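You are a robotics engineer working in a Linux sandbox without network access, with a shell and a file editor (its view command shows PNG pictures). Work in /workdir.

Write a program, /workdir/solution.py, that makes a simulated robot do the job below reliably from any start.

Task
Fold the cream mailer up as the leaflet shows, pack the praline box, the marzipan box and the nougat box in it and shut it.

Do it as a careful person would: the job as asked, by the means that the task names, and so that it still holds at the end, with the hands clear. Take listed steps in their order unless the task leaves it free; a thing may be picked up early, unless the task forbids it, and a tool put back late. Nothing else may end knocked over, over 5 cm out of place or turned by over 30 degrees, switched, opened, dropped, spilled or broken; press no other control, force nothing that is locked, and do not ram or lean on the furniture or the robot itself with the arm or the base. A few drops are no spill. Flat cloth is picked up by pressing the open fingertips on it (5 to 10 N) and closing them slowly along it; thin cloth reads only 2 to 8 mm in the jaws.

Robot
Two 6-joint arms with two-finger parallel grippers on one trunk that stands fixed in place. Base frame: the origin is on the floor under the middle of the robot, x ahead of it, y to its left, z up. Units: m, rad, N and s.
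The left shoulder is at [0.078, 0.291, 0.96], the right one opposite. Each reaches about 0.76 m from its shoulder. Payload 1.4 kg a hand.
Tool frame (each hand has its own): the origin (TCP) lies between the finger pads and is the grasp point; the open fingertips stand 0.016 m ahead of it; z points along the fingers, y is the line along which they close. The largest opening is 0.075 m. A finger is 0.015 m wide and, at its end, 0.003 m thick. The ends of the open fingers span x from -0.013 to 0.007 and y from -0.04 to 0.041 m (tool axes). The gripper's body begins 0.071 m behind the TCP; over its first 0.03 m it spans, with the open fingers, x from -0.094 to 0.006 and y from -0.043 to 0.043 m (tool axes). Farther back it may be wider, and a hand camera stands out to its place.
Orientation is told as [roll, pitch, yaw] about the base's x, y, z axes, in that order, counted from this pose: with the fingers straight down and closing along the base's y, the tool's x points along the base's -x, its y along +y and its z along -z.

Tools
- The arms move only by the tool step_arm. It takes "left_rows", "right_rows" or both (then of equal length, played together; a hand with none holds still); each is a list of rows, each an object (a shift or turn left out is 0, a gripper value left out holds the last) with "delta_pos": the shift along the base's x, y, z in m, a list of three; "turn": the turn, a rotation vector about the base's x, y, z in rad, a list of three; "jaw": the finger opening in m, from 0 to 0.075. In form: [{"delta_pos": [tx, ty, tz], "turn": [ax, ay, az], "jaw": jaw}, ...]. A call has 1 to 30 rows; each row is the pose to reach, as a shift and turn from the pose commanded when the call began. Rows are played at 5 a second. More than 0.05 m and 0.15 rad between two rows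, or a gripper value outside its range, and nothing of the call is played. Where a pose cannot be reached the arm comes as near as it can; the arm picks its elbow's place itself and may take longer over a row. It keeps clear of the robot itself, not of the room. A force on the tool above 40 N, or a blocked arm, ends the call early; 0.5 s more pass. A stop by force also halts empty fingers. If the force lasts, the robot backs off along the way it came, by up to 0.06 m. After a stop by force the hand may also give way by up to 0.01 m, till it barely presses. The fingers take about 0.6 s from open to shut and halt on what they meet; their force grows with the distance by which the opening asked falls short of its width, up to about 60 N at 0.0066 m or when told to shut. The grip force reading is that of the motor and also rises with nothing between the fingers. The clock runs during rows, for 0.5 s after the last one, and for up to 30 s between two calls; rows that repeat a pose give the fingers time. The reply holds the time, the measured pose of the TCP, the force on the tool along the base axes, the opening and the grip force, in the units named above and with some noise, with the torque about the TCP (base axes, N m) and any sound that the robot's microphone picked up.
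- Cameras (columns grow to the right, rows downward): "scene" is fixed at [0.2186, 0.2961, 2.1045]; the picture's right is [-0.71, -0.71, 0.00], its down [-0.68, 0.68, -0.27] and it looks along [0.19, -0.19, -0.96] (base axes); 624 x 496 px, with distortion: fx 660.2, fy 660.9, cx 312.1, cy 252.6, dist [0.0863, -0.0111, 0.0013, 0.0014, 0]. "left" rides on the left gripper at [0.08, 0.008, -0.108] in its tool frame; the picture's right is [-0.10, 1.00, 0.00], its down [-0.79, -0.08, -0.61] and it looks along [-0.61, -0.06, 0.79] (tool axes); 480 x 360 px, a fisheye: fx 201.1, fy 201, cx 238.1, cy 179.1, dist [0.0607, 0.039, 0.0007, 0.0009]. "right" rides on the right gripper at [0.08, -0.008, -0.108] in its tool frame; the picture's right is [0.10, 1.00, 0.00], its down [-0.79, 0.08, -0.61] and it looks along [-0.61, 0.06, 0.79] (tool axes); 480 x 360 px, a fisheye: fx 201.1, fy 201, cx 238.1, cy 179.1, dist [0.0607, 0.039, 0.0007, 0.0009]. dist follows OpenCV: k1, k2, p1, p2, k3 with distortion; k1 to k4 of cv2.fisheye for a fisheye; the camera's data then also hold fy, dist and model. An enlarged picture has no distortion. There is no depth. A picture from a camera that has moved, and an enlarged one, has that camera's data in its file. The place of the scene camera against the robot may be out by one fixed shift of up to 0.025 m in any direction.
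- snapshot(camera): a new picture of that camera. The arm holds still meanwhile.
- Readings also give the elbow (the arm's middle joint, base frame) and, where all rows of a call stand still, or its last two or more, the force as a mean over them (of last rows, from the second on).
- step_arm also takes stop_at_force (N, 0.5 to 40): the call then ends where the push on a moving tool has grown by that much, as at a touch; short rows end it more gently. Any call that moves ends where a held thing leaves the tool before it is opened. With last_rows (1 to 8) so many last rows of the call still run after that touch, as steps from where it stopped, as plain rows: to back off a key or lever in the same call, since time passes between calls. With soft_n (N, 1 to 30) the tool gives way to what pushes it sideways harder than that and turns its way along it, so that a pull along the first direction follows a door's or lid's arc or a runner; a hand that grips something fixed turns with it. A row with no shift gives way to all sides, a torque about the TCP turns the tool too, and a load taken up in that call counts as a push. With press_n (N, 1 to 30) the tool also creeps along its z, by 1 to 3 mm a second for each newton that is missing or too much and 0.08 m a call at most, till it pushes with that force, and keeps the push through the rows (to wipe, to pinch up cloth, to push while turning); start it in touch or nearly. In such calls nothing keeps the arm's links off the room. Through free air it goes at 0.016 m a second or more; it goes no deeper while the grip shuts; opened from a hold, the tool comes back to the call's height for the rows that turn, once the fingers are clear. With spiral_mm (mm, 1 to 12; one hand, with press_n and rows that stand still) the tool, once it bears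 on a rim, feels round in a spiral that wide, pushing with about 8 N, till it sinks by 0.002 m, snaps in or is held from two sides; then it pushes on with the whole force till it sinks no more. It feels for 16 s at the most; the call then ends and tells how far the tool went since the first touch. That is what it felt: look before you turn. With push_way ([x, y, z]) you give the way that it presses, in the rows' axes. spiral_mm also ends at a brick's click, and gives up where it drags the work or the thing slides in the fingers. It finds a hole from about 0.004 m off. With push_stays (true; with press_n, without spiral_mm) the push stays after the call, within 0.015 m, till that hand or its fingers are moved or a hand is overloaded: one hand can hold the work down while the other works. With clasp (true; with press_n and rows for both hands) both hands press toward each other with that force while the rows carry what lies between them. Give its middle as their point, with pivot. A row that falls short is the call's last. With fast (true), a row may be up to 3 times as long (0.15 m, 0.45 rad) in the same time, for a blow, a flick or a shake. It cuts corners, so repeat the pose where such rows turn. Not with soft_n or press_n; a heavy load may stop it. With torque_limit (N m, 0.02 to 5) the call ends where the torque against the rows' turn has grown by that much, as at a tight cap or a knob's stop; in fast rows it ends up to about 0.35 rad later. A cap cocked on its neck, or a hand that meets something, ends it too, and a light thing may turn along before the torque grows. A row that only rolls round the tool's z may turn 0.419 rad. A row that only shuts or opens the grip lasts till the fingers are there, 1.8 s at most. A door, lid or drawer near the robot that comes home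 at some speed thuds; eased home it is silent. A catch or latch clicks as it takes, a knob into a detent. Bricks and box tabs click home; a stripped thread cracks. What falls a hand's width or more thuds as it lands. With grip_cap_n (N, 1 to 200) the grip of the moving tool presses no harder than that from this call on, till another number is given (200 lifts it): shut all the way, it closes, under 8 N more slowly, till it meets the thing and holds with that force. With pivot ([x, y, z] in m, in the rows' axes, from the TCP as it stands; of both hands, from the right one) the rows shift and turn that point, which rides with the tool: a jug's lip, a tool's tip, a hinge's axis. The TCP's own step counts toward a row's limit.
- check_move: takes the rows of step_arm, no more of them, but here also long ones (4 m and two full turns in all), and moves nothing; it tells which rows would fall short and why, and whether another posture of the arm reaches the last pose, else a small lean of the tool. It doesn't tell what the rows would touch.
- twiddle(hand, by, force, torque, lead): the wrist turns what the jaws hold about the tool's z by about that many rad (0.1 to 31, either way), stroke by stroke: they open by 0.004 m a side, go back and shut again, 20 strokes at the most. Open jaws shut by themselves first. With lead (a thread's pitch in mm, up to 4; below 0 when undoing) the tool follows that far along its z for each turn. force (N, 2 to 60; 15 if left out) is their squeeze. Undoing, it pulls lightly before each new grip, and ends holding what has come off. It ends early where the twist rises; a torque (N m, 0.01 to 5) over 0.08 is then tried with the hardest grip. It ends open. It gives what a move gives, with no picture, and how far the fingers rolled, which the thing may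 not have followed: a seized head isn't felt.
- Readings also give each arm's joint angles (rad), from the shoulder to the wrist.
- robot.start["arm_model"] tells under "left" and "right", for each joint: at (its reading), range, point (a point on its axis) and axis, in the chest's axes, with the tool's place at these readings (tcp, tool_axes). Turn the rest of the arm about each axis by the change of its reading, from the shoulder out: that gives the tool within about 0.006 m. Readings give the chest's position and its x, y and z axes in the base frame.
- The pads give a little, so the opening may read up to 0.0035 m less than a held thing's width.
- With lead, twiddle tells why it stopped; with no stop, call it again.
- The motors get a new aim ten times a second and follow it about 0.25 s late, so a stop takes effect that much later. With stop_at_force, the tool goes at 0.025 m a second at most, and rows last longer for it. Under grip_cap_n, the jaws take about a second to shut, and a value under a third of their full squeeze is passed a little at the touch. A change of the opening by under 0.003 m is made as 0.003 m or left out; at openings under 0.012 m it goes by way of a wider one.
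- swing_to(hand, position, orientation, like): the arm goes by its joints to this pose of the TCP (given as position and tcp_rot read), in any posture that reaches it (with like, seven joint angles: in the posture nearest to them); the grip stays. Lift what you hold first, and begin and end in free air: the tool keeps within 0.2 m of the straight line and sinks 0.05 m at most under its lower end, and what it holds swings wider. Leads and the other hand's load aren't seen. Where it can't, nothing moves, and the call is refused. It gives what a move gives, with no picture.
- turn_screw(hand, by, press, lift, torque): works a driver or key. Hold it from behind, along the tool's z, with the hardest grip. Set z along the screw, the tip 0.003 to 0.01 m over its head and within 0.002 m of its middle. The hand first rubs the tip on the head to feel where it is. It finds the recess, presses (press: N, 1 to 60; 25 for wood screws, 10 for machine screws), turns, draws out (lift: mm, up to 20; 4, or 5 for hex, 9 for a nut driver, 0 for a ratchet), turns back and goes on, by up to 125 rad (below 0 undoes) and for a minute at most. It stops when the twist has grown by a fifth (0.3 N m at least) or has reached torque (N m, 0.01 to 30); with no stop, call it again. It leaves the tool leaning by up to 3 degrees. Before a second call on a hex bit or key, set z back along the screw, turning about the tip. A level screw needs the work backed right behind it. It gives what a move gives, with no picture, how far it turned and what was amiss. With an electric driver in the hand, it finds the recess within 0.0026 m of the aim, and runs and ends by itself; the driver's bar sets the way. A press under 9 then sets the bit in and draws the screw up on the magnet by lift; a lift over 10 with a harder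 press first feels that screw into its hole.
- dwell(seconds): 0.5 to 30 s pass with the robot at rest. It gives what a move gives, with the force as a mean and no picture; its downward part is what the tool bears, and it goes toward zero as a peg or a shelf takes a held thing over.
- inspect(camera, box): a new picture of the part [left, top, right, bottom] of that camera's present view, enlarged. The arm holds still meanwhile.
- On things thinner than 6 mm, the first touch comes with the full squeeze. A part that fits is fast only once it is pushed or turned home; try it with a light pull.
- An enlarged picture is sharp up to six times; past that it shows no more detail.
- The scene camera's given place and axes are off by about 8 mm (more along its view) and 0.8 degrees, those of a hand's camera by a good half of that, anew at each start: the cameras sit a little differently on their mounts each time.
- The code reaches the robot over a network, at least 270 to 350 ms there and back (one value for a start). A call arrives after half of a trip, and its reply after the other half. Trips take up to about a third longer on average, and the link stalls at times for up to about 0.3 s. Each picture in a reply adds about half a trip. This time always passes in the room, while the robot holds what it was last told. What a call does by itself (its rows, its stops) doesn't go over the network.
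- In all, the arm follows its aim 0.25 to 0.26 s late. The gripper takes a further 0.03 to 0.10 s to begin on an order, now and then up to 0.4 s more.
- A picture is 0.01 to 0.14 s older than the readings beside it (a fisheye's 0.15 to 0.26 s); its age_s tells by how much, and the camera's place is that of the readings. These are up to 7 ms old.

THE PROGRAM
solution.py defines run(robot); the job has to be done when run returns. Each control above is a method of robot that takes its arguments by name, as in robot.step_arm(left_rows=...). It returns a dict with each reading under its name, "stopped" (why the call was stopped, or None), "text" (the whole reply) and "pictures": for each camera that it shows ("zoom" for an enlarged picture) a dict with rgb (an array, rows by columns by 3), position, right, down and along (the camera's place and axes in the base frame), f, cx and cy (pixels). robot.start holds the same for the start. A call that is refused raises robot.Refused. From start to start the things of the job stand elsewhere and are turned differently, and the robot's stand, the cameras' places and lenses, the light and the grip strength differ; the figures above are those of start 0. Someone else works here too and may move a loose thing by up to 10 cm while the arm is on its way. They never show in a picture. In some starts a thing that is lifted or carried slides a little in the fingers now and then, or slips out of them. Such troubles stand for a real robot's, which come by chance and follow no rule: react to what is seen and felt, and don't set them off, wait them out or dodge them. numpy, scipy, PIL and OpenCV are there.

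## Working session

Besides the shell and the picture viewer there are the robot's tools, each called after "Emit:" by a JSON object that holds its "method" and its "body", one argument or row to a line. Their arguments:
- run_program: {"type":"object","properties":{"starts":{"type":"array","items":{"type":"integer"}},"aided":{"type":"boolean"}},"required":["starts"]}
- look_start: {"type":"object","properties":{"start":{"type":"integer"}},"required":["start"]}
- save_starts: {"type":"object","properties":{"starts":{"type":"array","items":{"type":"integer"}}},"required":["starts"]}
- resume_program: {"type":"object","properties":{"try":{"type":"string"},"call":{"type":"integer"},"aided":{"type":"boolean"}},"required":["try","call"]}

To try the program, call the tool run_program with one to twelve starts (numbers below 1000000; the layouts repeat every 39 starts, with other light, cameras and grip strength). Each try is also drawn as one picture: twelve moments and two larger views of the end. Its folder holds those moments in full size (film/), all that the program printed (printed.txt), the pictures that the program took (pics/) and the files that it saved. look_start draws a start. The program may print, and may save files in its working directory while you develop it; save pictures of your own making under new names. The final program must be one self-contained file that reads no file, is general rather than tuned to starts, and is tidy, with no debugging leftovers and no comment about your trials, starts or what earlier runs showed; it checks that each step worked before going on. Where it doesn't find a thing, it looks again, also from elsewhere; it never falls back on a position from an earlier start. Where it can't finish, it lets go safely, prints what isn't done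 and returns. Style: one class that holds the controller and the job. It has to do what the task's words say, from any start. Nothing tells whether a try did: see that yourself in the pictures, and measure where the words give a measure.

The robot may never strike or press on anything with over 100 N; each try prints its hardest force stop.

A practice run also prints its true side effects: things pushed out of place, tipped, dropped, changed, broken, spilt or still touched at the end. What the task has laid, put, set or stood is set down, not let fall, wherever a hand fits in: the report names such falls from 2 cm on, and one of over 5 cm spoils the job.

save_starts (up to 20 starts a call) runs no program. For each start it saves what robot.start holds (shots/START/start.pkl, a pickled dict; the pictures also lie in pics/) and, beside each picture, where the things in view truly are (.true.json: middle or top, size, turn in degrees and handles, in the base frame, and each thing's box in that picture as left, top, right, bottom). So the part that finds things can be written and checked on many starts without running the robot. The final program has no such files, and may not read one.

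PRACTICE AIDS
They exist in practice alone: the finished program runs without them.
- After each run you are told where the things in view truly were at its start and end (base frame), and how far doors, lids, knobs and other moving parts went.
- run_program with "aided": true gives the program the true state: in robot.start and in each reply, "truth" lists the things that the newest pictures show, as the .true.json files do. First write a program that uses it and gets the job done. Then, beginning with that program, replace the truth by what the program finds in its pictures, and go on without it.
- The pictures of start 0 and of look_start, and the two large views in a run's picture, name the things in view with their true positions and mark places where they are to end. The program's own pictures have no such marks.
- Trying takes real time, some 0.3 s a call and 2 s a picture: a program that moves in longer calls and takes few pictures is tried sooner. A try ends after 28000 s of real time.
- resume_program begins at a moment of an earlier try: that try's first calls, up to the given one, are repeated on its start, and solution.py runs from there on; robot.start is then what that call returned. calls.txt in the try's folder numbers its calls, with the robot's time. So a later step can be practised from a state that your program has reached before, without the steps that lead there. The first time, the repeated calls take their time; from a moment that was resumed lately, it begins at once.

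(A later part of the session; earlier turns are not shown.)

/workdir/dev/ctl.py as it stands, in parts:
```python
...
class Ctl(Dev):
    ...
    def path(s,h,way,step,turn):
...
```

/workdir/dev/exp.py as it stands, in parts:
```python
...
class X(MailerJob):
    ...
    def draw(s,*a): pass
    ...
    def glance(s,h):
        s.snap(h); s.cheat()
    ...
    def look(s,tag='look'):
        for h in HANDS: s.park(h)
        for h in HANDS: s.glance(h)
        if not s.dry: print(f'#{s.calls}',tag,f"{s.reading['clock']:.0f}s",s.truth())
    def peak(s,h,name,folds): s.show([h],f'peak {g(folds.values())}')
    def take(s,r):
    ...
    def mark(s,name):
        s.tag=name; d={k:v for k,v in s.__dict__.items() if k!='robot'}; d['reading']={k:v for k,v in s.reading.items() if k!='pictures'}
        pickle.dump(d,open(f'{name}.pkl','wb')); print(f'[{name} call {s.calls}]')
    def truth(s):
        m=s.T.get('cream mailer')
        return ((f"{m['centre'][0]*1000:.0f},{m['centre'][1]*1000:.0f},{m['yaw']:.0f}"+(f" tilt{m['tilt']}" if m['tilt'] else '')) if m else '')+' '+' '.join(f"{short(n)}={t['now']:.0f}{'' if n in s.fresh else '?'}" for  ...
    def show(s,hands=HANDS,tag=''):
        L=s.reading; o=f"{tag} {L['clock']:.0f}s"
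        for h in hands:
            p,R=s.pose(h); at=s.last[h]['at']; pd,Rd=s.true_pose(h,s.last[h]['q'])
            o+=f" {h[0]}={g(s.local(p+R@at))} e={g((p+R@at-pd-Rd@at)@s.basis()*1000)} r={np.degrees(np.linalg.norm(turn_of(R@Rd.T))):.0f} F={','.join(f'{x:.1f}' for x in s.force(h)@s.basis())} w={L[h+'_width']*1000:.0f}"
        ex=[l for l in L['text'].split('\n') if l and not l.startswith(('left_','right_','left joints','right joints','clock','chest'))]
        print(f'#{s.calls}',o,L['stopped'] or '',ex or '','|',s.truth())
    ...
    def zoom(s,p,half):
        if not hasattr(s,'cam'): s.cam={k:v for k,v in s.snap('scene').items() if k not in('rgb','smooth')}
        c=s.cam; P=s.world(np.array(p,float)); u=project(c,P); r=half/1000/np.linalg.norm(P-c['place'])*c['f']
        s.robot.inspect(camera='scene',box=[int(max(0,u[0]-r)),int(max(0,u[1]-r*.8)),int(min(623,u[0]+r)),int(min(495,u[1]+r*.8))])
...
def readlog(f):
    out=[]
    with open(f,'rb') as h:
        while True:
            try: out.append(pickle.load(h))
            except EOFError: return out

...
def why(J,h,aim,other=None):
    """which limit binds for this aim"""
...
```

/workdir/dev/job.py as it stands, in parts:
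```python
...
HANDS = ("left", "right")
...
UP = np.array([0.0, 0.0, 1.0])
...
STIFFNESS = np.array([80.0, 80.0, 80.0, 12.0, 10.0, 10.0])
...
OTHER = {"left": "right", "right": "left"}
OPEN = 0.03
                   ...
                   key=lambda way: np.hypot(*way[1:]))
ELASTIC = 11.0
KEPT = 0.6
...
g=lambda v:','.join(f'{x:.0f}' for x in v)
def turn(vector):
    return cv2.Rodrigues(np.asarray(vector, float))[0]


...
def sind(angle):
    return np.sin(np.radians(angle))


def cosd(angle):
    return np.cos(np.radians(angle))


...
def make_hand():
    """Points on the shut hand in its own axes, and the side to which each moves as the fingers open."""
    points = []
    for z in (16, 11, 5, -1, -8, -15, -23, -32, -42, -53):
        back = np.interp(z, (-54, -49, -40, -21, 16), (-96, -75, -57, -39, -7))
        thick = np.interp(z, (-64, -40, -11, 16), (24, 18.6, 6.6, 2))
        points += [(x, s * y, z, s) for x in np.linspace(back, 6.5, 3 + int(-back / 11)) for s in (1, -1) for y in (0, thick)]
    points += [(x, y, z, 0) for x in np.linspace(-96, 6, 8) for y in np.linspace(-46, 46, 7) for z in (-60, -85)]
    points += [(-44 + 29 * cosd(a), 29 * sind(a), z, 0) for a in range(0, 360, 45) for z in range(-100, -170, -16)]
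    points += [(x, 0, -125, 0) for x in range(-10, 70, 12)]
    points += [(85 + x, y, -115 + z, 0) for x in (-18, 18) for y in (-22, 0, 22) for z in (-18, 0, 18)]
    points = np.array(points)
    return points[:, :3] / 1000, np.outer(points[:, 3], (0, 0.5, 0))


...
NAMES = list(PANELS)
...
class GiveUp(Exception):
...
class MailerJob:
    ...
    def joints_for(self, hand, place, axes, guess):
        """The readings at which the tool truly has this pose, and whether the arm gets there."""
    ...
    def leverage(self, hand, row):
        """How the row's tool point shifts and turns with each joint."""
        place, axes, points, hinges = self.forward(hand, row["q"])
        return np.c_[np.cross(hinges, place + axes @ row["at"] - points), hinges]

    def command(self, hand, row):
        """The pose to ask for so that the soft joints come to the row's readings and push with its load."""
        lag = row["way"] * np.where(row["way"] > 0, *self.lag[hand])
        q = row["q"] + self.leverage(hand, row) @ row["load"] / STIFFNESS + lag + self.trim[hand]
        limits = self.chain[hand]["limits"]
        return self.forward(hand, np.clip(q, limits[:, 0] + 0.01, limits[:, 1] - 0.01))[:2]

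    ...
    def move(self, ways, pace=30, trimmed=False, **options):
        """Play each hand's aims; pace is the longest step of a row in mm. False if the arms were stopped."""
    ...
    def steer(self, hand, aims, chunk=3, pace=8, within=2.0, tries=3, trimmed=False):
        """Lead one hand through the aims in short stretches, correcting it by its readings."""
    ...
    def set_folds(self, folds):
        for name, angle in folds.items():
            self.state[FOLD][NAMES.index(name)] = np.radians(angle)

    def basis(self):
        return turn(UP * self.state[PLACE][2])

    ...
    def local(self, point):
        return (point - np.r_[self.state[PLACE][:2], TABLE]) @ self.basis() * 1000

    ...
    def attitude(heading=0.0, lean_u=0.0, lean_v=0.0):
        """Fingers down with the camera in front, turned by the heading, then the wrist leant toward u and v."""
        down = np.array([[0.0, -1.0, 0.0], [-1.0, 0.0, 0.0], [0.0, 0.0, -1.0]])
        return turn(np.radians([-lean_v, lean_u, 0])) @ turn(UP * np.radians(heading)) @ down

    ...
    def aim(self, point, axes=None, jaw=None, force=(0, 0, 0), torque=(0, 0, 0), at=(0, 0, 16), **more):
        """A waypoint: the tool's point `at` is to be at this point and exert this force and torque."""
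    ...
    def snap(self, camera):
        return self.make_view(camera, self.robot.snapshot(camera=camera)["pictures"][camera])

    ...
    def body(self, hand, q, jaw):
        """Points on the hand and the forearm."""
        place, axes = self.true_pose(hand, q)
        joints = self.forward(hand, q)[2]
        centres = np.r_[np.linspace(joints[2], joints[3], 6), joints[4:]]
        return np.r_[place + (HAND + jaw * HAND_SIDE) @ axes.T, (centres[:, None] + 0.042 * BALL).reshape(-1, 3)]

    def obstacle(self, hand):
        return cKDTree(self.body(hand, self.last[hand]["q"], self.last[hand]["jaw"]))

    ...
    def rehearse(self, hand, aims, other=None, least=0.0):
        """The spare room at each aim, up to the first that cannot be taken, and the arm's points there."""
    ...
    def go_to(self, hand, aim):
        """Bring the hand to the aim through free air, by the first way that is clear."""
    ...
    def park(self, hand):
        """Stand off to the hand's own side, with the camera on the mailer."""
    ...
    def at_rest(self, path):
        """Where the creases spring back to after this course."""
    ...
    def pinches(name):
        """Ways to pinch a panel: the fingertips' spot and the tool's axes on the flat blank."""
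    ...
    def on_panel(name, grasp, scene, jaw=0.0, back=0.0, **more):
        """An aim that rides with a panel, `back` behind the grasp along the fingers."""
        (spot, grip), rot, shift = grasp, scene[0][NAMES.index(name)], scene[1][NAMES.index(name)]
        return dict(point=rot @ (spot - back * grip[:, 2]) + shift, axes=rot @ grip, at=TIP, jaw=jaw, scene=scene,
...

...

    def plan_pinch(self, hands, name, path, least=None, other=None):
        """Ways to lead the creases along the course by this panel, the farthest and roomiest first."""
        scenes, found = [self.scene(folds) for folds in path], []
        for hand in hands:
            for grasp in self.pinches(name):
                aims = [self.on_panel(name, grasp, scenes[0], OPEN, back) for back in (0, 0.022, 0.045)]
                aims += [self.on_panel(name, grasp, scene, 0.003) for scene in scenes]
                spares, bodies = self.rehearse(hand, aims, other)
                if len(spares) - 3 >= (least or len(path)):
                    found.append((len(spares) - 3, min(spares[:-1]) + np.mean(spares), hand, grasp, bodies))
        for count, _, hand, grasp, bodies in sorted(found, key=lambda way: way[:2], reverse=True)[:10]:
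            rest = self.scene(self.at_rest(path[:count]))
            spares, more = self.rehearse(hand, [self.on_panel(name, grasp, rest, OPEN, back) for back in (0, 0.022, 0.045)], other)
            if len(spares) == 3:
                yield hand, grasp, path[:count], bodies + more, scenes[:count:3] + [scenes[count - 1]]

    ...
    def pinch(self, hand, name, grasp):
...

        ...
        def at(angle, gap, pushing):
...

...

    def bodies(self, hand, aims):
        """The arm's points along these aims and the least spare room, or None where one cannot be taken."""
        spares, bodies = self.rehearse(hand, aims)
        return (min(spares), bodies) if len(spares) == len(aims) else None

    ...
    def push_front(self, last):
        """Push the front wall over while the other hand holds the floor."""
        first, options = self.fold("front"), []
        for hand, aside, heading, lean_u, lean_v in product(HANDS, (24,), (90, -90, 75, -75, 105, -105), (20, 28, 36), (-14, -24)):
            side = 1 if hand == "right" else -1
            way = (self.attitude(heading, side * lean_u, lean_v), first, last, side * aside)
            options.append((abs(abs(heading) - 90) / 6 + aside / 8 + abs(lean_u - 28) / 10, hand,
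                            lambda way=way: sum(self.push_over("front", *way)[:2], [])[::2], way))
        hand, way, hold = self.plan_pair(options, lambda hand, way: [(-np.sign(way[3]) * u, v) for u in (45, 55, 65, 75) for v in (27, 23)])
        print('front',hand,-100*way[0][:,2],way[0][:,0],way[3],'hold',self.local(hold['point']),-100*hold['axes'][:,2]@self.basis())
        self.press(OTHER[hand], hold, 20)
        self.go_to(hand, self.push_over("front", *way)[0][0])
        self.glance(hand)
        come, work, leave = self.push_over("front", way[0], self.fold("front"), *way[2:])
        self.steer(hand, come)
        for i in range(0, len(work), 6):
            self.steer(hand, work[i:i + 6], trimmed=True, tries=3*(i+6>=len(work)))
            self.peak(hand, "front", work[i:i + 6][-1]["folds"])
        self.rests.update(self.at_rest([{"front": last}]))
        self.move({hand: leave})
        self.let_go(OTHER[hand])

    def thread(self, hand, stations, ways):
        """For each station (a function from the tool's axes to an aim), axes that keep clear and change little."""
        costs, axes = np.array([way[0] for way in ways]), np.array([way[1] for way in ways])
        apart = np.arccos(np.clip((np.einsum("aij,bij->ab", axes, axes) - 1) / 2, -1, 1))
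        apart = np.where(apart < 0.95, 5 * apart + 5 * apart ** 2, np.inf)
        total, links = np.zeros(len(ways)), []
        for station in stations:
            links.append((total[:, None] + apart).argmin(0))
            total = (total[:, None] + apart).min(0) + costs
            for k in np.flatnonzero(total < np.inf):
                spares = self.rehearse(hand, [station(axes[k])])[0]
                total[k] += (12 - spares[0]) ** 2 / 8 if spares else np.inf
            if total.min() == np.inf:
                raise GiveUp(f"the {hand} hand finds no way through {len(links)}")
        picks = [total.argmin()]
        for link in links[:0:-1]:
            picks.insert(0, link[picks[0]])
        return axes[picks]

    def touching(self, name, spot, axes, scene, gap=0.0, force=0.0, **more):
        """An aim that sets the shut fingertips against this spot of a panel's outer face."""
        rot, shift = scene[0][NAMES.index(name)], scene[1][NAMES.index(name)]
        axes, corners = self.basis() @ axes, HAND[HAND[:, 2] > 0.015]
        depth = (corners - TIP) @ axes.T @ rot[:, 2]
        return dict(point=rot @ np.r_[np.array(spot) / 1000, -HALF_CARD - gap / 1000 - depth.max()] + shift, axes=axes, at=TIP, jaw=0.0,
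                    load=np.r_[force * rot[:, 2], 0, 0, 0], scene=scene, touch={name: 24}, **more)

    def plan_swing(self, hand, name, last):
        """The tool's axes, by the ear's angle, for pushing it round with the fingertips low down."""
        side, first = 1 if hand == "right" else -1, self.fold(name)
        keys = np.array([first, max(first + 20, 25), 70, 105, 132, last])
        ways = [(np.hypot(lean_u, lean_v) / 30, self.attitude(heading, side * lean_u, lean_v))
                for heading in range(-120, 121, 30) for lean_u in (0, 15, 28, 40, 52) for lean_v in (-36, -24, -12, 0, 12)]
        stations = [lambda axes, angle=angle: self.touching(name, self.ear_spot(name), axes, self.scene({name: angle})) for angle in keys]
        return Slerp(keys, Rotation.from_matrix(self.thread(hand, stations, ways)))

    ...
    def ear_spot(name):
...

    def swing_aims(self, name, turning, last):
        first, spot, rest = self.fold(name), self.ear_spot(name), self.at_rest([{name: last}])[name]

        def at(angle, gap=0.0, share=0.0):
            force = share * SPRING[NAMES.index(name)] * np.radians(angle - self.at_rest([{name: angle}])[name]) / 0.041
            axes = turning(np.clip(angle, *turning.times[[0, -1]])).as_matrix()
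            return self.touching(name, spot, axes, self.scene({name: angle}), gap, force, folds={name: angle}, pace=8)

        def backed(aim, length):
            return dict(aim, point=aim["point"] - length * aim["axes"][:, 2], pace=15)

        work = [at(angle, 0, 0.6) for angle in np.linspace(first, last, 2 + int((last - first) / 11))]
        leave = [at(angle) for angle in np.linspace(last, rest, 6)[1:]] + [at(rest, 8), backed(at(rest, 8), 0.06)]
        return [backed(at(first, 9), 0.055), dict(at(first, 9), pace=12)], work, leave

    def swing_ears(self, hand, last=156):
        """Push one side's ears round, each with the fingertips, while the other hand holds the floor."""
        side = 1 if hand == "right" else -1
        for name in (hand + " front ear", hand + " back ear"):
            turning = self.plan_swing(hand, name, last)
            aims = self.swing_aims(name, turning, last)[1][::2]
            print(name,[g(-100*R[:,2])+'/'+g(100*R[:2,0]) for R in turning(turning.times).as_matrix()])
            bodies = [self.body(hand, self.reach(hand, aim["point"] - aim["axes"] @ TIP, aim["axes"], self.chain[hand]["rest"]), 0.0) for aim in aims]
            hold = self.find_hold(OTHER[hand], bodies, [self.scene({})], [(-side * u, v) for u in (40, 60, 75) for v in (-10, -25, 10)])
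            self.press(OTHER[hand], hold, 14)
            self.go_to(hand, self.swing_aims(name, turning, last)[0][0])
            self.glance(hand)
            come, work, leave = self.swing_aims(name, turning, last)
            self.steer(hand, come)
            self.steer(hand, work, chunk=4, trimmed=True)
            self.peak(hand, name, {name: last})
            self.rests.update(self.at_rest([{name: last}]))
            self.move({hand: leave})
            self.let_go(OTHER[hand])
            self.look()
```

```bash
cd /workdir
python3 - <<'E'
s=open('dev/job.py').read()
i=s.index('    def swing_ears'); 
s=s[:i]+'''    def swing_ear(self, hand, name, turning, last):
        self.go_to(hand, self.swing_aims(name, turning, last)[0][0])
        self.glance(hand)
        come, work, leave = self.swing_aims(name, turning, last)
        self.steer(hand, come)
        self.steer(hand, work, chunk=4, trimmed=True)
        self.peak(hand, name, {name: last})
        self.rests.update(self.at_rest([{name: last}]))
        self.move({hand: leave})

    def roll_aims(self, side, along, lean_v, roll=10.0):
        """Aims that get under a flat side's end, roll it up over the ears with one finger and clamp it with both."""
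        s, aims, names = 1 if side == "right" else -1, [], [side + part for part in (" outer", " top", " inner")]
        ears = {side + " front ear": 90, side + " back ear": 90}
        touch = dict.fromkeys(names + list(ears), 70)

        def axes(lean):
            return turn(np.radians([0, s * lean, 0])) @ self.attitude(0, 0, lean_v)

        tipped, end = self.scene(ears, tip=(OTHER[side] + " outer", roll)), 310 * np.array([cosd(roll), sind(roll)]) - (88, 0)
        come = [self.aim((s * (end[0] + out), along, end[1] + up), axes(55), 0, scene=tipped, touch=touch, pace=10)
                for out, up in ((30, 10), (10, -14), (-17, -17))]
        work = []
        for part in np.linspace(0, 6, 25):
            outer, inner, far, lean, jaw = (np.interp(part, range(7), column) for column in np.transpose(SIDE_ROLL))
            folds = dict(zip(names, (outer, inner, inner)))
            scene, k = self.scene(folds | ears), NAMES.index(names[2])
            tip = self.local(scene[0][k] @ (s * (0.1581 + far / 1000), along / 1000, -0.003) + scene[1][k])
            jaw = max(jaw * (90.3 - s * tip[0]) / cosd(lean), 0) if part >= 3 else np.interp(part, (1, 3), (0, 44))
            work.append(self.aim(tip, axes(lean), jaw, at=(0, -s * np.sign(axes(0)[0, 1]) * jaw / 2, 16), scene=scene,
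                                 touch=touch, folds=folds, pace=7))
        shut = dict(zip(names, (90, 90, 90)))
        clamp = self.aim((s * 85, along, 30), axes(0), 0, scene=self.scene(shut | ears), touch=touch, folds=shut, rows=6, ease=True)
        return come, work, clamp

    def plan_roll(self, hand):
        best = (-np.inf, None, None)
        for along, lean_v in product((-15, -28, -3), (-15, -22, -29, -36)):
            come, work, clamp = self.roll_aims(hand, along, lean_v)
            found = self.bodies(hand, come + work[::3] + [dict(clamp, jaw=0.01)])
            if found and found[0] + lean_v / 7 - abs(along + 15) / 8 > best[0]:
                best = (found[0] + lean_v / 7 - abs(along + 15) / 8, (along, lean_v), found[1])
            elif not found:
                aims=come + work[::3] + [dict(clamp, jaw=0.01)]; n=len(self.rehearse(hand,aims)[0]); print(along,lean_v,n,self.why(hand,aims[n]))
        if best[1] is None:
            raise GiveUp(f"the {hand} hand cannot roll its side up")
        return best[1:]

    def holding(self, hand, scene, press=0.0, **more):
        return self.on_panel(*self.held[hand], scene, load=np.r_[-press * UP, 0, 0, 0], **more)

    def roll_side(self, hand, way):
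        other = OTHER[hand]
        come, work, clamp = self.roll_aims(hand, *way)
        self.move({other: [self.holding(other, come[0]["scene"], 3, rows=5)]})
        self.go_to(hand, come[0])
        self.steer(hand, come[:2])
        self.peak(hand, "", {})
        self.steer(hand, come[2:], trimmed=True)
        self.move({other: [self.holding(other, self.scene({}), 8, rows=5)], hand: [dict(work[0], rows=5)]})
        for i in range(1, len(work), 4):
            self.steer(hand, work[i:i + 4], chunk=4, tries=0, trimmed=i > 1)
            self.peak(hand, "", work[i:i + 4][-1]["folds"])
        self.move({hand: [clamp, dict(clamp, rows=5)]})
        self.peak(hand, "", {})
'''
s=s.replace('''ELASTIC = 11.0''','''# Rolling a side up: outer and inner creases' angles, the finger's distance down the inner wall, the hand's lean.
SIDE_ROLL = ((14, 3, 47, 55, 1), (40, 12, 46, 50, 1), (65, 20, 44, 44, 1), (88, 28, 40, 35, 1), (90, 45, 40, 24, 1), (90, 60, 40, 10, 1),
             (90, 74, 40, 3, 1))
ELASTIC = 11.0''')
s=s.replace('''        stations = [lambda axes, angle=angle: self.touching(name, self.ear_spot(name), axes, self.scene({name: angle})) for angle in keys]
''','''        stations = [lambda axes, scene=self.scene({name: angle}): self.touching(name, self.ear_spot(name), axes, scene) for angle in keys]
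        stations[0] = lambda axes, scene=self.scene({}): dict(self.touching(name, self.ear_spot(name), axes, scene, 11), touch={})
''').replace("[backed(at(first, 9), 0.055), dict(at(first, 9), pace=12)]","[backed(at(first, 11), 0.055), dict(at(first, 11), pace=12)]")
s=s.replace('''    def plan_pinch(self, hands, name, path, least=None, other=None):
        """Ways to lead the creases along the course by this panel, the farthest and roomiest first."""
        scenes, found = [self.scene(folds) for folds in path], []
''','''    def plan_grip(self, hand, name, scenes, bodies):
        """The roomiest pinch on this panel that the hand can keep through the scenes, clear of the other arm's way."""
        other, best = cKDTree(np.concatenate(bodies)), (0.0, None)
        for grasp in self.pinches(name):
            aims = [self.on_panel(name, grasp, scene, 0.003) for scene in scenes]
            aims += [self.on_panel(name, grasp, scenes[0], OPEN, back) for back in (0, 0.022, 0.045)]
            spares = self.rehearse(hand, aims, other)[0]
            if len(spares) == len(aims) and min(spares) + np.mean(spares) - 5 * aims[0]["axes"][2, 2] > best[0]:
                best = (min(spares) + np.mean(spares) - 5 * aims[0]["axes"][2, 2], grasp)
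        if best[1] is None:
            raise GiveUp(f"the {hand} hand cannot take the {name}")
        return best[1]

    def plan_pinch(self, hands, name, path, least=None, other=None):
        """Ways to lead the creases along the course by this panel, the farthest and roomiest first."""
        scenes, found = [self.scene(folds) for folds in path], []
''')
s=s.replace('''    def bodies(self, hand, aims):''','''    def sweep(self, hand, aims):
        """The arm's points at each of these aims."""
        rest = self.chain[hand]["rest"]
        return [self.body(hand, self.joints_for(hand, aim["point"] - aim["axes"] @ aim["at"], aim["axes"], rest)[0], aim["jaw"]) for aim in aims]

    def bodies(self, hand, aims):''')
open('dev/job.py','w').write(s)
s=open('dev/exp.py').read()
s=s.replace("    def peak(s,","    def why(s,h,aim,other=None): return why(s,h,aim,other)\n    def peak(s,")
open('dev/exp.py','w').write(s)
E
cat > solution.py <<'E'
import sys, re; sys.path.insert(0,'/workdir/dev')
from exp import *
def run(robot):
    J=X(robot,('041',136)); A=J.attitude
    J.set_folds({'front':31}); J.rests['front']=31
    J.push_front(156); J.look(); J.mark('front')
    if J.dry: F={'left front ear':-35,'right front ear':-35}; J.set_folds(F); J.rests.update(F)
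    h='right'; o='left'; ears=[h+' front ear',h+' back ear']; keep=J.state.copy(); B=[]; T={}
    for n in ears:
        T[n]=J.plan_swing(h,n,156); B+=J.sweep(h,J.swing_aims(n,T[n],156)[1][::2]); J.set_folds({n:87})
        print(n,[g(-100*R[:,2])+'/'+g(100*R[:2,0]) for R in T[n](T[n].times).as_matrix()])
    way,b=J.plan_roll(h); print(way); J.state=keep
    gr=J.plan_grip(o,'front',[J.scene({}),J.scene({'front':88}),J.scene({'front':88},tip=('left outer',10))],B+b); print(gr[0]*1000,gr[1].round(1))
    J.pinch(o,'front',gr); J.move({o:[J.holding(o,J.scene({'front':88}),8,rows=3,folds={'front':88})]}); J.show([o]); J.mark('held')
    for n in ears:
        J.swing_ear(h,n,T[n],156); J.park(h); J.glance(h); print(J.truth()); J.mark(n[6:-4]+'ear')
    J.roll_side(h,way); J.draw(); J.zoom((60,0,30),120); J.snap('left'); J.snap('right')
E
time python3 dev/dry.py 12
```

```text
front left [-46.5 -23.2  85.4] [-0.9  0.1 -0.5] -24 hold [75. 27.  4.] [ 54.2 -16.4  82.4]
[front] 45s
right front ear ['44,-56,70/89,15', '60,-54,59/77,20', '79,0,62/62,-0', '79,0,62/53,-50', '79,0,62/53,-50', '64,19,75/70,-55']Traceback (most recent call last):
  File "/workdir/dev/dry.py", line 90, in <module>
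    runpy.run_path('/workdir/solution.py')['run'](F); print('dry time',round(F.clock))
    ~~~~~~~~~~~~~~~~~~~~~~~~~~~~~~~~~~~~~~~~~~~~~^^^
  File "/workdir/solution.py", line 10, in run
    T[n]=J.plan_swing(h,n,156); B+=J.sweep(h,J.swing_aims(n,T[n],156)[1][::2]); J.set_folds({n:87})
         ~~~~~~~~~~~~^^^^^^^^^
  File "/workdir/dev/job.py", line 1195, in plan_swing
    return Slerp(keys, Rotation.from_matrix(self.thread(hand, stations, ways)))
                                            ~~~~~~~~~~~^^^^^^^^^^^^^^^^^^^^^^
  File "/workdir/dev/job.py", line 1173, in thread
    raise GiveUp(f"the {hand} hand finds no way through {len(links)}")
job.GiveUp: the right hand finds no way through 1

real	0m4.792s
user	0m4.854s
sys	0m0.081s
```

```bash
cd /workdir; sed -i 's/axes, scene, 11), touch={})/axes, scene, 19), touch={})/; s/backed(at(first, 11), 0.055), dict(at(first, 11), pace=12)/backed(at(first, 19), 0.055), dict(at(first, 19), pace=12)/' dev/job.py; time python3 dev/dry.py 12
```

```text
front left [-46.5 -23.2  85.4] [-0.9  0.1 -0.5] -24 hold [75. 27.  4.] [ 54.2 -16.4  82.4]
[front] 45s
right front ear ['62,-37,69/74,58', '62,-37,69/74,58', '78,-18,60/58,57', '79,0,62/62,-0', '79,0,62/53,-50', '64,19,75/70,-55']
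right back ear ['79,-0,62/0,-100', '78,18,60/9,-98', '64,-0,77/-38,-87', '64,-0,77/-66,-50', '25,-40,88/-86,-50', '-0,-41,91/-87,-46']
-28 -29 11 front@6,0,-23=-0 floor@6,0,16=23 table@6,-2,16=25
-28 -36 11 front@6,0,-23=-4 floor@6,0,16=22 table@6,-2,16=24
(-15, -15)Traceback (most recent call last):
  File "/workdir/dev/dry.py", line 90, in <module>
    runpy.run_path('/workdir/solution.py')['run'](F); print('dry time',round(F.clock))
    ~~~~~~~~~~~~~~~~~~~~~~~~~~~~~~~~~~~~~~~~~~~~~^^^
  File "/workdir/solution.py", line 13, in run
    gr=J.plan_grip(o,'front',[J.scene({}),J.scene({'front':88}),J.scene({'front':88},tip=('left outer',10))],B+b); print(gr[0]*1000,gr[1].round(1))
  File "/workdir/dev/job.py", line 856, in plan_grip
    raise GiveUp(f"the {hand} hand cannot take the {name}")
job.GiveUp: the left hand cannot take the front

real	0m5.666s
user	0m5.754s
sys	0m0.100s
```

```bash
cd /workdir; cp solution.py /tmp/sol_keep.py; python3 - <<'E'
s=open('solution.py').read()
s=s.replace("    gr=J.plan_grip","""    for nm,bb in(('front',B[:9]),('back',B[9:]),('roll',b)):
        O=cKDTree(np.concatenate(bb)); res=[]
        for gr in J.pinches('front'):
            a=J.on_panel('front',gr,J.scene({'front':88}),.003)
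            if J.rehearse(o,[a])[0]:
                P=J.sweep(o,[a])[0]; res.append((O.query(P)[0].min()*1000-22,g(gr[0]*1000),g(-100*a['axes'][:,2]@J.basis()),g(100*a['axes'][:,0]@J.basis())))
        print(nm,len(res)); [print('  ',r) for r in sorted(res)[::-1][:4]]
    return
    gr=J.plan_grip""")
open('solution.py','w').write(s)
E
time python3 dev/dry.py 12 | tail -16; cp /tmp/sol_keep.py solution.py
```

```text
front 77
   (np.float64(67.60026815219426), '-51,-104,0', '-71,-2,71', '-71,2,-71')
   (np.float64(58.817805901850505), '-26,-106,0', '-79,-2,61', '-61,3,-79')
   (np.float64(44.12776567264113), '-43,-102,0', '-61,-3,79', '-79,2,-61')
   (np.float64(38.32910281180495), '-8,-101,0', '-50,-3,87', '87,-2,50')
back 77
   (np.float64(-17.023102403708812), '-49,-97,0', '13,-3,99', '99,0,-13')
   (np.float64(-17.07393347337844), '-51,-104,0', '-71,-2,71', '-71,2,-71')
   (np.float64(-17.537244998548104), '-18,-104,0', '-71,-2,71', '-71,2,-71')
   (np.float64(-18.08803810701176), '-43,-102,0', '-61,-3,79', '-79,2,-61')
roll 77
   (np.float64(46.76625747724245), '-51,-104,0', '-71,-2,71', '-71,2,-71')
   (np.float64(38.4244341592644), '-26,-106,0', '-79,-2,61', '-61,3,-79')
   (np.float64(30.13407139208833), '-43,-102,0', '-61,-3,79', '-79,2,-61')
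   (np.float64(19.3535675712683), '-18,-104,0', '-71,-2,71', '-71,2,-71')
dry time 45
real	0m7.275s
user	0m7.394s
sys	0m0.076s
```

```bash
cd /workdir; python3 - <<'E'
s=open('dev/job.py').read()
s=s.replace('''        total, links = np.zeros(len(ways)), []
''','''        total, links, other = np.zeros(len(ways)), [], self.obstacle(OTHER[hand])
''').replace("self.rehearse(hand, [station(axes[k])])[0]","self.rehearse(hand, [station(axes[k])], other)[0]")
s=s.replace('''            spares = self.rehearse(hand, aims, other)[0]
            if len(spares) == len(aims) and min(spares) + np.mean(spares) - 5 * aims[0]["axes"][2, 2] > best[0]:
                best = (min(spares) + np.mean(spares) - 5 * aims[0]["axes"][2, 2], grasp)
''','''            spares, bodies = self.rehearse(hand, aims, other)
            if len(spares) == len(aims):
                best = max(best, (min(spares) + 300 * min(0.065, other.query(bodies[0])[0].min()), grasp), key=lambda way: way[0])
''')
s=s.replace('''    def swing_ear(self, hand, name, turning, last):
''','''    def swing_ear(self, hand, name, last):
        turning = self.plan_swing(hand, name, last)
        print(name,[g(-100*R[:,2])+'/'+g(100*R[:2,0]) for R in turning(turning.times).as_matrix()])
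''')
open('dev/job.py','w').write(s)
E
cat > solution.py <<'E'
import sys, re; sys.path.insert(0,'/workdir/dev')
from exp import *
def run(robot):
    J=X(robot,('041',136)); A=J.attitude
    J.set_folds({'front':31}); J.rests['front']=31
    J.push_front(154); J.look(); J.mark('front')
    if J.dry: F={'left front ear':-25,'right front ear':-25}; J.set_folds(F); J.rests.update(F)
    h='right'; o='left'; ears=[h+' front ear',h+' back ear']
    way,b=J.plan_roll(h); print(way)
    gr=J.plan_grip(o,'front',[J.scene({}),J.scene({'front':88}),J.scene({'front':88},tip=('left outer',10))],b); print(gr[0]*1000,gr[1][:,2].round(1))
    J.pinch(o,'front',gr); J.move({o:[J.holding(o,J.scene({'front':88}),8,rows=3,folds={'front':88})]}); J.show([o]); J.mark('held')
    for n in ears:
        J.swing_ear(h,n,156); J.park(h); J.glance(h); print(J.truth()); J.mark(n[6:-4]+'ear')
    J.roll_side(h,way); J.draw(); J.zoom((60,0,30),120); J.snap('left'); J.snap('right')
E
time python3 dev/dry.py 12
```

```text
front left [-46.5 -23.2  85.4] [-0.9  0.1 -0.5] -24 hold [75. 27.  4.] [ 54.2 -16.4  82.4]
[front] 45s
-28 -29 12 front@6,15,-32=-1 floor@6,2,16=20 table@6,2,16=23
-28 -36 11 front@6,0,-23=-3 floor@6,0,16=22 table@6,-2,16=24
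(-15, -15)
[ -38.1 -100.9    0. ] [0.5 0.9 0. ]
[held] 57s
right front ear ['62,-37,69/74,58', '62,-37,69/74,58', '79,-0,62/62,-0', '79,0,62/53,-50', '79,0,62/53,-50', '64,19,75/70,-55']
424,206,-94 FW=31? BW=86? RBE=-38 LBE=-38? L=-31?
[frontear] 91s
right back ear ['79,-0,62/0,-100', '78,18,60/9,-98', '76,-35,54/-46,-88', '78,-18,60/-39,-89', '76,-35,54/-17,-92', '44,-56,70/32,-63']
   run:13 swing_ear:1223 (12 rows) right~right wing -4@12
   run:13 swing_ear:1223 (17 rows) right~right front ear -2@10, right~right wing -4@8
   run:13 swing_ear:1226 (34 rows) right~right front ear -2@7, right~right wing -4@16
424,206,-94 FW=31? BW=86? RBE=-38 LBE=-38? L=-31?
[backear] 127s
dry time 160
real	0m11.192s
user	0m11.290s
sys	0m0.083s
```

```bash
cd /workdir; python3 - <<'E'
s=open('dev/job.py').read()
s=s.replace('''                spares = self.rehearse(hand, [station(axes[k])], other)[0]
                total[k] += (12 - spares[0]) ** 2 / 8 if spares else np.inf
''','''                aims = station(axes[k])
                spares = self.rehearse(hand, aims, other)[0]
                total[k] += (12 - min(spares)) ** 2 / 12 if len(spares) == len(aims) else np.inf
''').replace("np.where(apart < 0.95, 5 * apart + 5 * apart ** 2, np.inf)","np.where(apart < 0.62, 5 * apart + 8 * apart ** 2, np.inf)")
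i=s.index('        keys = np.array([first, max(first'); j=s.index('        ways = [(np.hypot(lean_u, lean_v) / 30')
s=s[:i]+'''        keys, spot = np.linspace(first, last, 2 + int((last - first) / 24)), self.ear_spot(name)
'''+s[j:]
i=s.index('        stations = [lambda axes, scene=self.scene({name: angle})'); j=s.index('        return Slerp(keys')
s=s[:i]+'''        stations = [lambda axes, scene=self.scene({name: angle}): [self.touching(name, spot, axes, scene)] for angle in keys]
        stations[0] = lambda axes, scene=self.scene({}): [dict(self.touching(name, spot, axes, scene, 19, back=back), touch={})
                                                          for back in (0, 0.02, 0.045)]
'''+s[j:]
s=s.replace("scene, gap=0.0, force=0.0, **more):","scene, gap=0.0, force=0.0, back=0.0, **more):").replace("- depth.max()] + shift, axes=axes","- depth.max()] + shift - back * axes[:, 2], axes=axes")
s=s.replace('''        def at(angle, gap=0.0, share=0.0):''','''        def at(angle, gap=0.0, share=0.0, back=0.0):''').replace("gap, force, folds={name: angle}, pace=8)","gap, force, back, folds={name: angle}, pace=9)")
i=s.index('        def backed(aim'); j=s.index('        work = [at(angle, 0, 0.6)')
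s=s[:i]+s[j:]
s=s.replace("[at(rest, 8), backed(at(rest, 8), 0.06)]","[at(rest, 8), at(rest, 8, back=0.05)]").replace("[backed(at(first, 19), 0.055), dict(at(first, 19), pace=12)]","[at(first, 19, back=0.045), at(first, 19)]")
s=s.replace('''for z in (-60, -85)]
''','''for z in (-60, -72, -85)
               if z != -72 or abs(y) == 46 or x in (-96, 6)]
''')
open('dev/job.py','w').write(s)
E
time python3 dev/dry.py 12 | tail -9
```

```text
[frontear] 94s
right back ear ['79,-0,62/0,-100', '78,18,60/39,-89', '78,18,60/39,-89', '78,-18,60/23,-80', '78,-18,60/23,-80', '78,-18,60/23,-80', '78,-18,60/49,-41', '79,-0,62/62,-0', '64,-0,77/66,50', '64,-19,75/70,55']
   run:13 swing_ear:1223 (12 rows) right~right wing -1@6
   run:13 swing_ear:1223 (7 rows) right~right wing -1@7
   run:13 swing_ear:1223 (17 rows) right table -0@5, right~right wing -3@1
   run:13 swing_ear:1226 (31 rows) right table -0@19
424,206,-94 FW=31? BW=86? RBE=-38 LBE=-38? L=-31?
[backear] 131s
dry time 164
real	0m10.820s
user	0m10.920s
sys	0m0.094s
```

View /tmp/m.png

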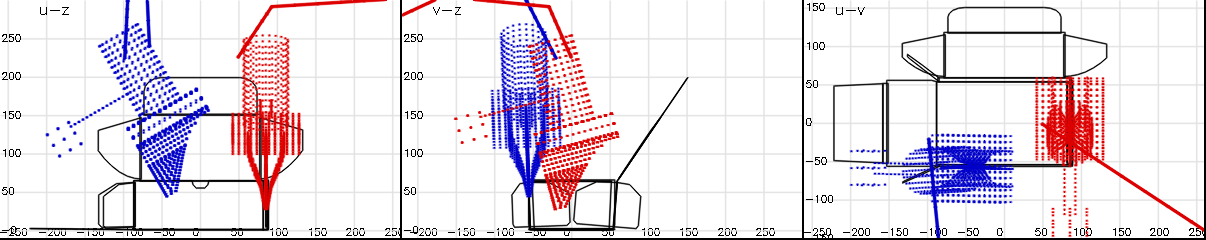

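Emit:
{"method": "resume_program", "body": {
  "try": "041_start12",
  "call": 136,
  "aided": true
}}

```text
start 12: the program crashed; ended at 407 s after 18 calls; force stops 0; side effects: none; picture: runs/042_start12/film.png
truly, at the start (base frame, m): cream mailer middle [0.421, 0.167, 0.721], turned -84.0 degrees; praline box middle [0.623, -0.085, 0.739], turned -102.0 degrees; cream mailer inside top [0.425, 0.168, 0.723], turned -84.0 degrees; marzipan box middle [0.607, -0.161, 0.738], turned -102.0 degrees; nougat box middle [0.59, -0.237, 0.738], turned -102.0 degrees; cream mailer front wall middle [0.336, 0.158, 0.721], turned to 0.0 degrees (shut 90.0, open 0.0); cream mailer right front ear middle [0.348, 0.05, 0.721], turned to -0.0 degrees (shut 90.0, open 0.0); cream mailer right outer wall middle [0.433, 0.048, 0.721], turned to -0.0 degrees (shut 90.0, open 0.0); cream mailer left front ear middle [0.326, 0.267, 0.721], turned to -0.0 degrees (shut 90.0, open 0.0); cream mailer right wall top middle [0.437, 0.013, 0.721], turned to 0.0 degrees (shut 90.0, open 0.0); cream mailer right inner wall middle [0.441, -0.021, 0.721], turned to 0.0 degrees (shut 90.0, open 0.0); cream mailer left outer wall middle [0.408, 0.287, 0.721], turned to -0.0 degrees (shut 90.0, open 0.0); cream mailer back wall middle [0.506, 0.176, 0.721], turned to -0.0 degrees (shut 90.0, open 0.0); cream mailer right back ear middle [0.516, 0.068, 0.721], turned to 0.0 degrees (shut 90.0, open 0.0); cream mailer left wall top middle [0.405, 0.321, 0.721], turned to 0.0 degrees (shut 90.0, open 0.0); cream mailer left back ear middle [0.493, 0.284, 0.721], turned to 0.0 degrees (shut 90.0, open 0.0)
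truly, at the end (base frame, m): cream mailer middle [0.446, 0.207, 0.721], turned -106.0 degrees; praline box middle [0.623, -0.085, 0.739], turned -102.0 degrees; cream mailer inside top [0.45, 0.206, 0.723], turned -106.0 degrees; marzipan box middle [0.607, -0.161, 0.738], turned -102.0 degrees; nougat box middle [0.59, -0.237, 0.738], turned -102.0 degrees; cream mailer right inner wall middle [0.394, 0.025, 0.722], turned to 0.1 degrees (shut 90.0, open 0.0); cream mailer right wall top middle [0.403, 0.058, 0.722], turned to 0.2 degrees (shut 90.0, open 0.0); cream mailer left front ear middle [0.401, 0.333, 0.74], turned to -0.7 degrees (shut 90.0, open 0.0); cream mailer right lid wing middle [0.508, 0.085, 0.826], turned to 1.3 degrees (shut 90.0, open 0.0); cream mailer right outer wall middle [0.413, 0.092, 0.722], turned to 0.3 degrees (shut 90.0, open 0.0); cream mailer right back ear middle [0.487, 0.088, 0.75], turned to -38.3 degrees (shut 90.0, open 0.0); cream mailer right front ear middle [0.342, 0.124, 0.741], turned to 0.5 degrees (shut 90.0, open 0.0); cream mailer left wall top middle [0.488, 0.356, 0.722], turned to -0.0 degrees (shut 90.0, open 0.0); cream mailer left inner wall middle [0.498, 0.389, 0.722], turned to 0.0 degrees (shut 90.0, open 0.0); cream mailer left outer wall middle [0.479, 0.323, 0.722], turned to 0.1 degrees (shut 90.0, open 0.0); cream mailer front wall middle [0.371, 0.229, 0.741], turned to 39.4 degrees (shut 90.0, open 0.0)
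truly, parts that move: cream mailer front wall turns from 90 (shut) to 0 (open) degrees: 0 at the start, 0 to 73.8 on the way, 39.4 at the end; cream mailer right front ear turns from 90 (shut) to 0 (open) degrees: -0 at the start, -0 to 0.5 on the way, 0.5 at the end; cream mailer right outer wall turns from 90 (shut) to 0 (open) degrees: -0 at the start, -0 to 2.2 on the way, 0.3 at the end; cream mailer left front ear turns from 90 (shut) to 0 (open) degrees: -0 at the start, -3.6 to 0.1 on the way, -0.7 at the end; cream mailer right wall top turns from 90 (shut) to 0 (open) degrees: 0 at the start, 0 to 0.3 on the way, 0.2 at the end; cream mailer right inner wall turns from 90 (shut) to 0 (open) degrees: 0 at the start, 0 to 0.1 on the way, 0.1 at the end; cream mailer left outer wall turns from 90 (shut) to 0 (open) degrees: -0 at the start, -0 to 4.5 on the way, 0.1 at the end; cream mailer back wall turns from 90 (shut) to 0 (open) degrees: -0 at the start, -0 to 159.6 on the way, 83.1 at the end
front left [-46.5 -23.2  85.4] [-0.9  0.1 -0.5] -24 hold [75. 27.  4.] [ 54.2 -16.4  82.4]
#143 peak 69,0,0 381s l=-25,-50,57 e=-1,24,9 r=5 F=0.1,0.5,-0.8 w=32  ['stops so far: 1'] | 447,211,-106 FW=40 BW=83 RBE=-38 LBE=-38? L=-31
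#145 peak 115,0,0 384s l=-26,-36,46 e=-2,-3,-2 r=1 F=-0.0,0.3,-0.5 w=32  ['stops so far: 1'] | 447,210,-106 FW=40 BW=83 RBE=-38 LBE=-38? L=-31
#148 peak 154,-55,-55 389s l=-25,-10,24 e=-1,-1,-1 r=1 F=0.3,-0.2,1.3 w=32  ['stops so far: 1'] | 447,210,-106 FW=40 BW=83 RBE=-38 LBE=-38 L=-31?
#154 look 405s 446,207,-106 FW=39 BW=83? RBE=-38 LBE=-38? L=-31?
[front call 154]
-15 -15 11 joint2=-99 floor@6,0,16=25 table@6,-2,16=26
-28 -15 12 joint2=-99 floor@6,0,16=22 table@6,-2,16=24
-28 -29 0 block0@103,-22,-133=-2 joint2=10 right inner@-67,-46,-60=33
-28 -36 0 block0@103,-22,-133=-6 joint3=6 right inner@-67,-46,-60=33
-3 -15 11 joint2=-99 right wing@-92,-22,-53=21 lid@-92,0,-53=24
(-15, -22)
Traceback (most recent call last):
  File "solution.py", line 10, in run
    gr=J.plan_grip(o,'front',[J.scene({}),J.scene({'front':88}),J.scene({'front':88},tip=('left outer',10))],b); print(gr[0]*1000,gr[1][:,2].round(1))
  File "/workdir/dev/job.py", line 857, in plan_grip
    raise GiveUp(f"the {hand} hand cannot take the {name}")
job.GiveUp: the left hand cannot take the front
```

```bash
cd /workdir; python3 dev/log.py 042 137 144 lr; python3 - <<'E'
import sys; sys.path.insert(0,'/workdir/dev')
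from exp import *
for e in readlog('runs/042_start12/log.pkl'):
    if e['name']=='step_arm' and e['reply']['stopped']: print(e['call'],e['reply']['text'][:900])
E
```

```text
137  l=-185,-48,119 aim=-184,-48,120 F=[ 0.2  0.1 -2.3] w=75 r=72,29,57 aim=75,27,54 F=[-2.6  0.5 -2. ] w=0 424,206,-94 FW=31 BW=86 RBE=-38 LBE=-38 L=-31
138  l=-184,-48,119 aim=-184,-48,120 F=[ 0.1  0.1 -2.3] w=75 r=76,23,7 aim=75,27,4 F=[ -5.6   1.9 -24.8] w=0 424,207,-94 FW=31 BW=86 RBE=-38 LBE=-38 L=-31
139  l=-23,-118,47 aim=-24,-117,48 F=[ 1.5  1.2 -4.3] w=32 r=76,24,6 aim=76,23,7 F=[ 0.  -0.1  0.1] w=0 424,207,-94 FW=31 BW=86 RBE=-38 LBE=-38 L=-31
141  l=-24,-116,19 aim=-24,-115,20 F=[ 1.1  0.9 -3.4] w=32 r=77,24,6 aim=77,23,7 F=[ 0.  -0.1  0.1] w=0 424,207,-94 FW=31 BW=86 RBE=-38 LBE=-38 L=-31
142  l=-23,-93,35 aim=-24,-95,34 F=[-0.6 -0.1  4.9] w=32 r=77,24,7 aim=77,23,7 F=[ 0.1 -0.1  0.1] w=0 428,208,-96 tilt1 FW=45 BW=86 RBE=-38 LBE=-38 L=-31
143  l=-25,-50,57 aim=-24,-74,48 F=[ 0.6  0.6 -1.3] w=32 r=78,24,6 aim=77,23,7 F=[-0.1 -0.1  0.1] w=0 447,211,-106 FW=40 BW=83 RBE=-38 LBE=-38 L=-31
144  l=-25,-49,53 aim=-24,-53,52 F=[ 0.3  0.4 -1. ] w=32 r=78,24,6 aim=77,23,7 F=[-0.1 -0.1  0.2] w=0 447,211,-106 FW=40 BW=83 RBE=-38 LBE=-38 L=-31
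138 clock: 367.7
left_position: [0.3889, 0.3973, 0.8527]
left_tcp_rot: [-0.42, -0.204, 0.082]
left_ft_force: [0.3, 0.3, -0.6]
left_wrist_torque: [0.0, 0.04, 0.01]
left_width: 0.0748
left_grip_force: 0.0
left_joint angles: [-0.459, 0.492, 0.0, 1.763, 0.862, 1.107, -0.415]
left_elbow: [0.19, 0.3641, 1.1928]
right_position: [0.4363, 0.1291, 0.7465]
right_tcp_rot: [0.503, 0.422, -0.976]
right_ft_force: [-0.9, -0.3, 1.8]
right_wrist_torque: [0.04, -0.04, 0.07]
right_width: 0.0
right_grip_force: 38.2
right_joint angles: [0.689, 1.04, 0.0, 1.51, 0.021, 1.255, 1.869]
right_elbow: [0.251, -0.1422, 1.0938]
right joints allow a turn about the tool's z of: [0.175, -4.014]
chest position: [-0.0, -0.0, 0.9599]
chest axes: [[1.0, 0.0, 0.0], [0.0, 1.0, 0.0], [0.0, 0.0, 1.0]]
stops so far: 1
stopped in row 11 (right hand): the arm was blocked (hand on something outside); the commanded pose is now the measure
```

View /tmp/m.png

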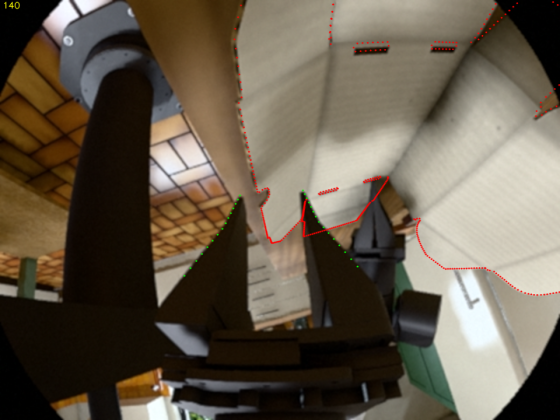

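```bash
cd /workdir
python3 - <<'E'
s=open('dev/job.py').read()
s=s.replace('''        q = row["q"] + self.leverage(hand, row) @ row["load"] / STIFFNESS + lag + self.trim[hand]
''','''        give = self.leverage(hand, row) @ row["load"] / STIFFNESS
        q = row["q"] + give / max(1, np.abs(give).max() / 0.15) + lag + self.trim[hand]
''')
s=s.replace("product(HANDS, (24,), (90, -90, 75, -75, 105, -105)",'product(["right"], (24,), (90, -90, 75, -75, 105, -105)')
open('dev/job.py','w').write(s)
E
time python3 dev/dry.py 12 | head -3
```

```text
front right [ 46.5 -23.2  85.4] [ 0.9  0.1 -0.5] 24 hold [-75.  23.   4.] [-39.1   0.   92.1]
[front] 46s
-28 -29 12 front@6,15,-32=-1 floor@6,2,16=20 table@6,2,16=23
real	0m14.800s
user	0m14.625s
sys	0m0.090s
```

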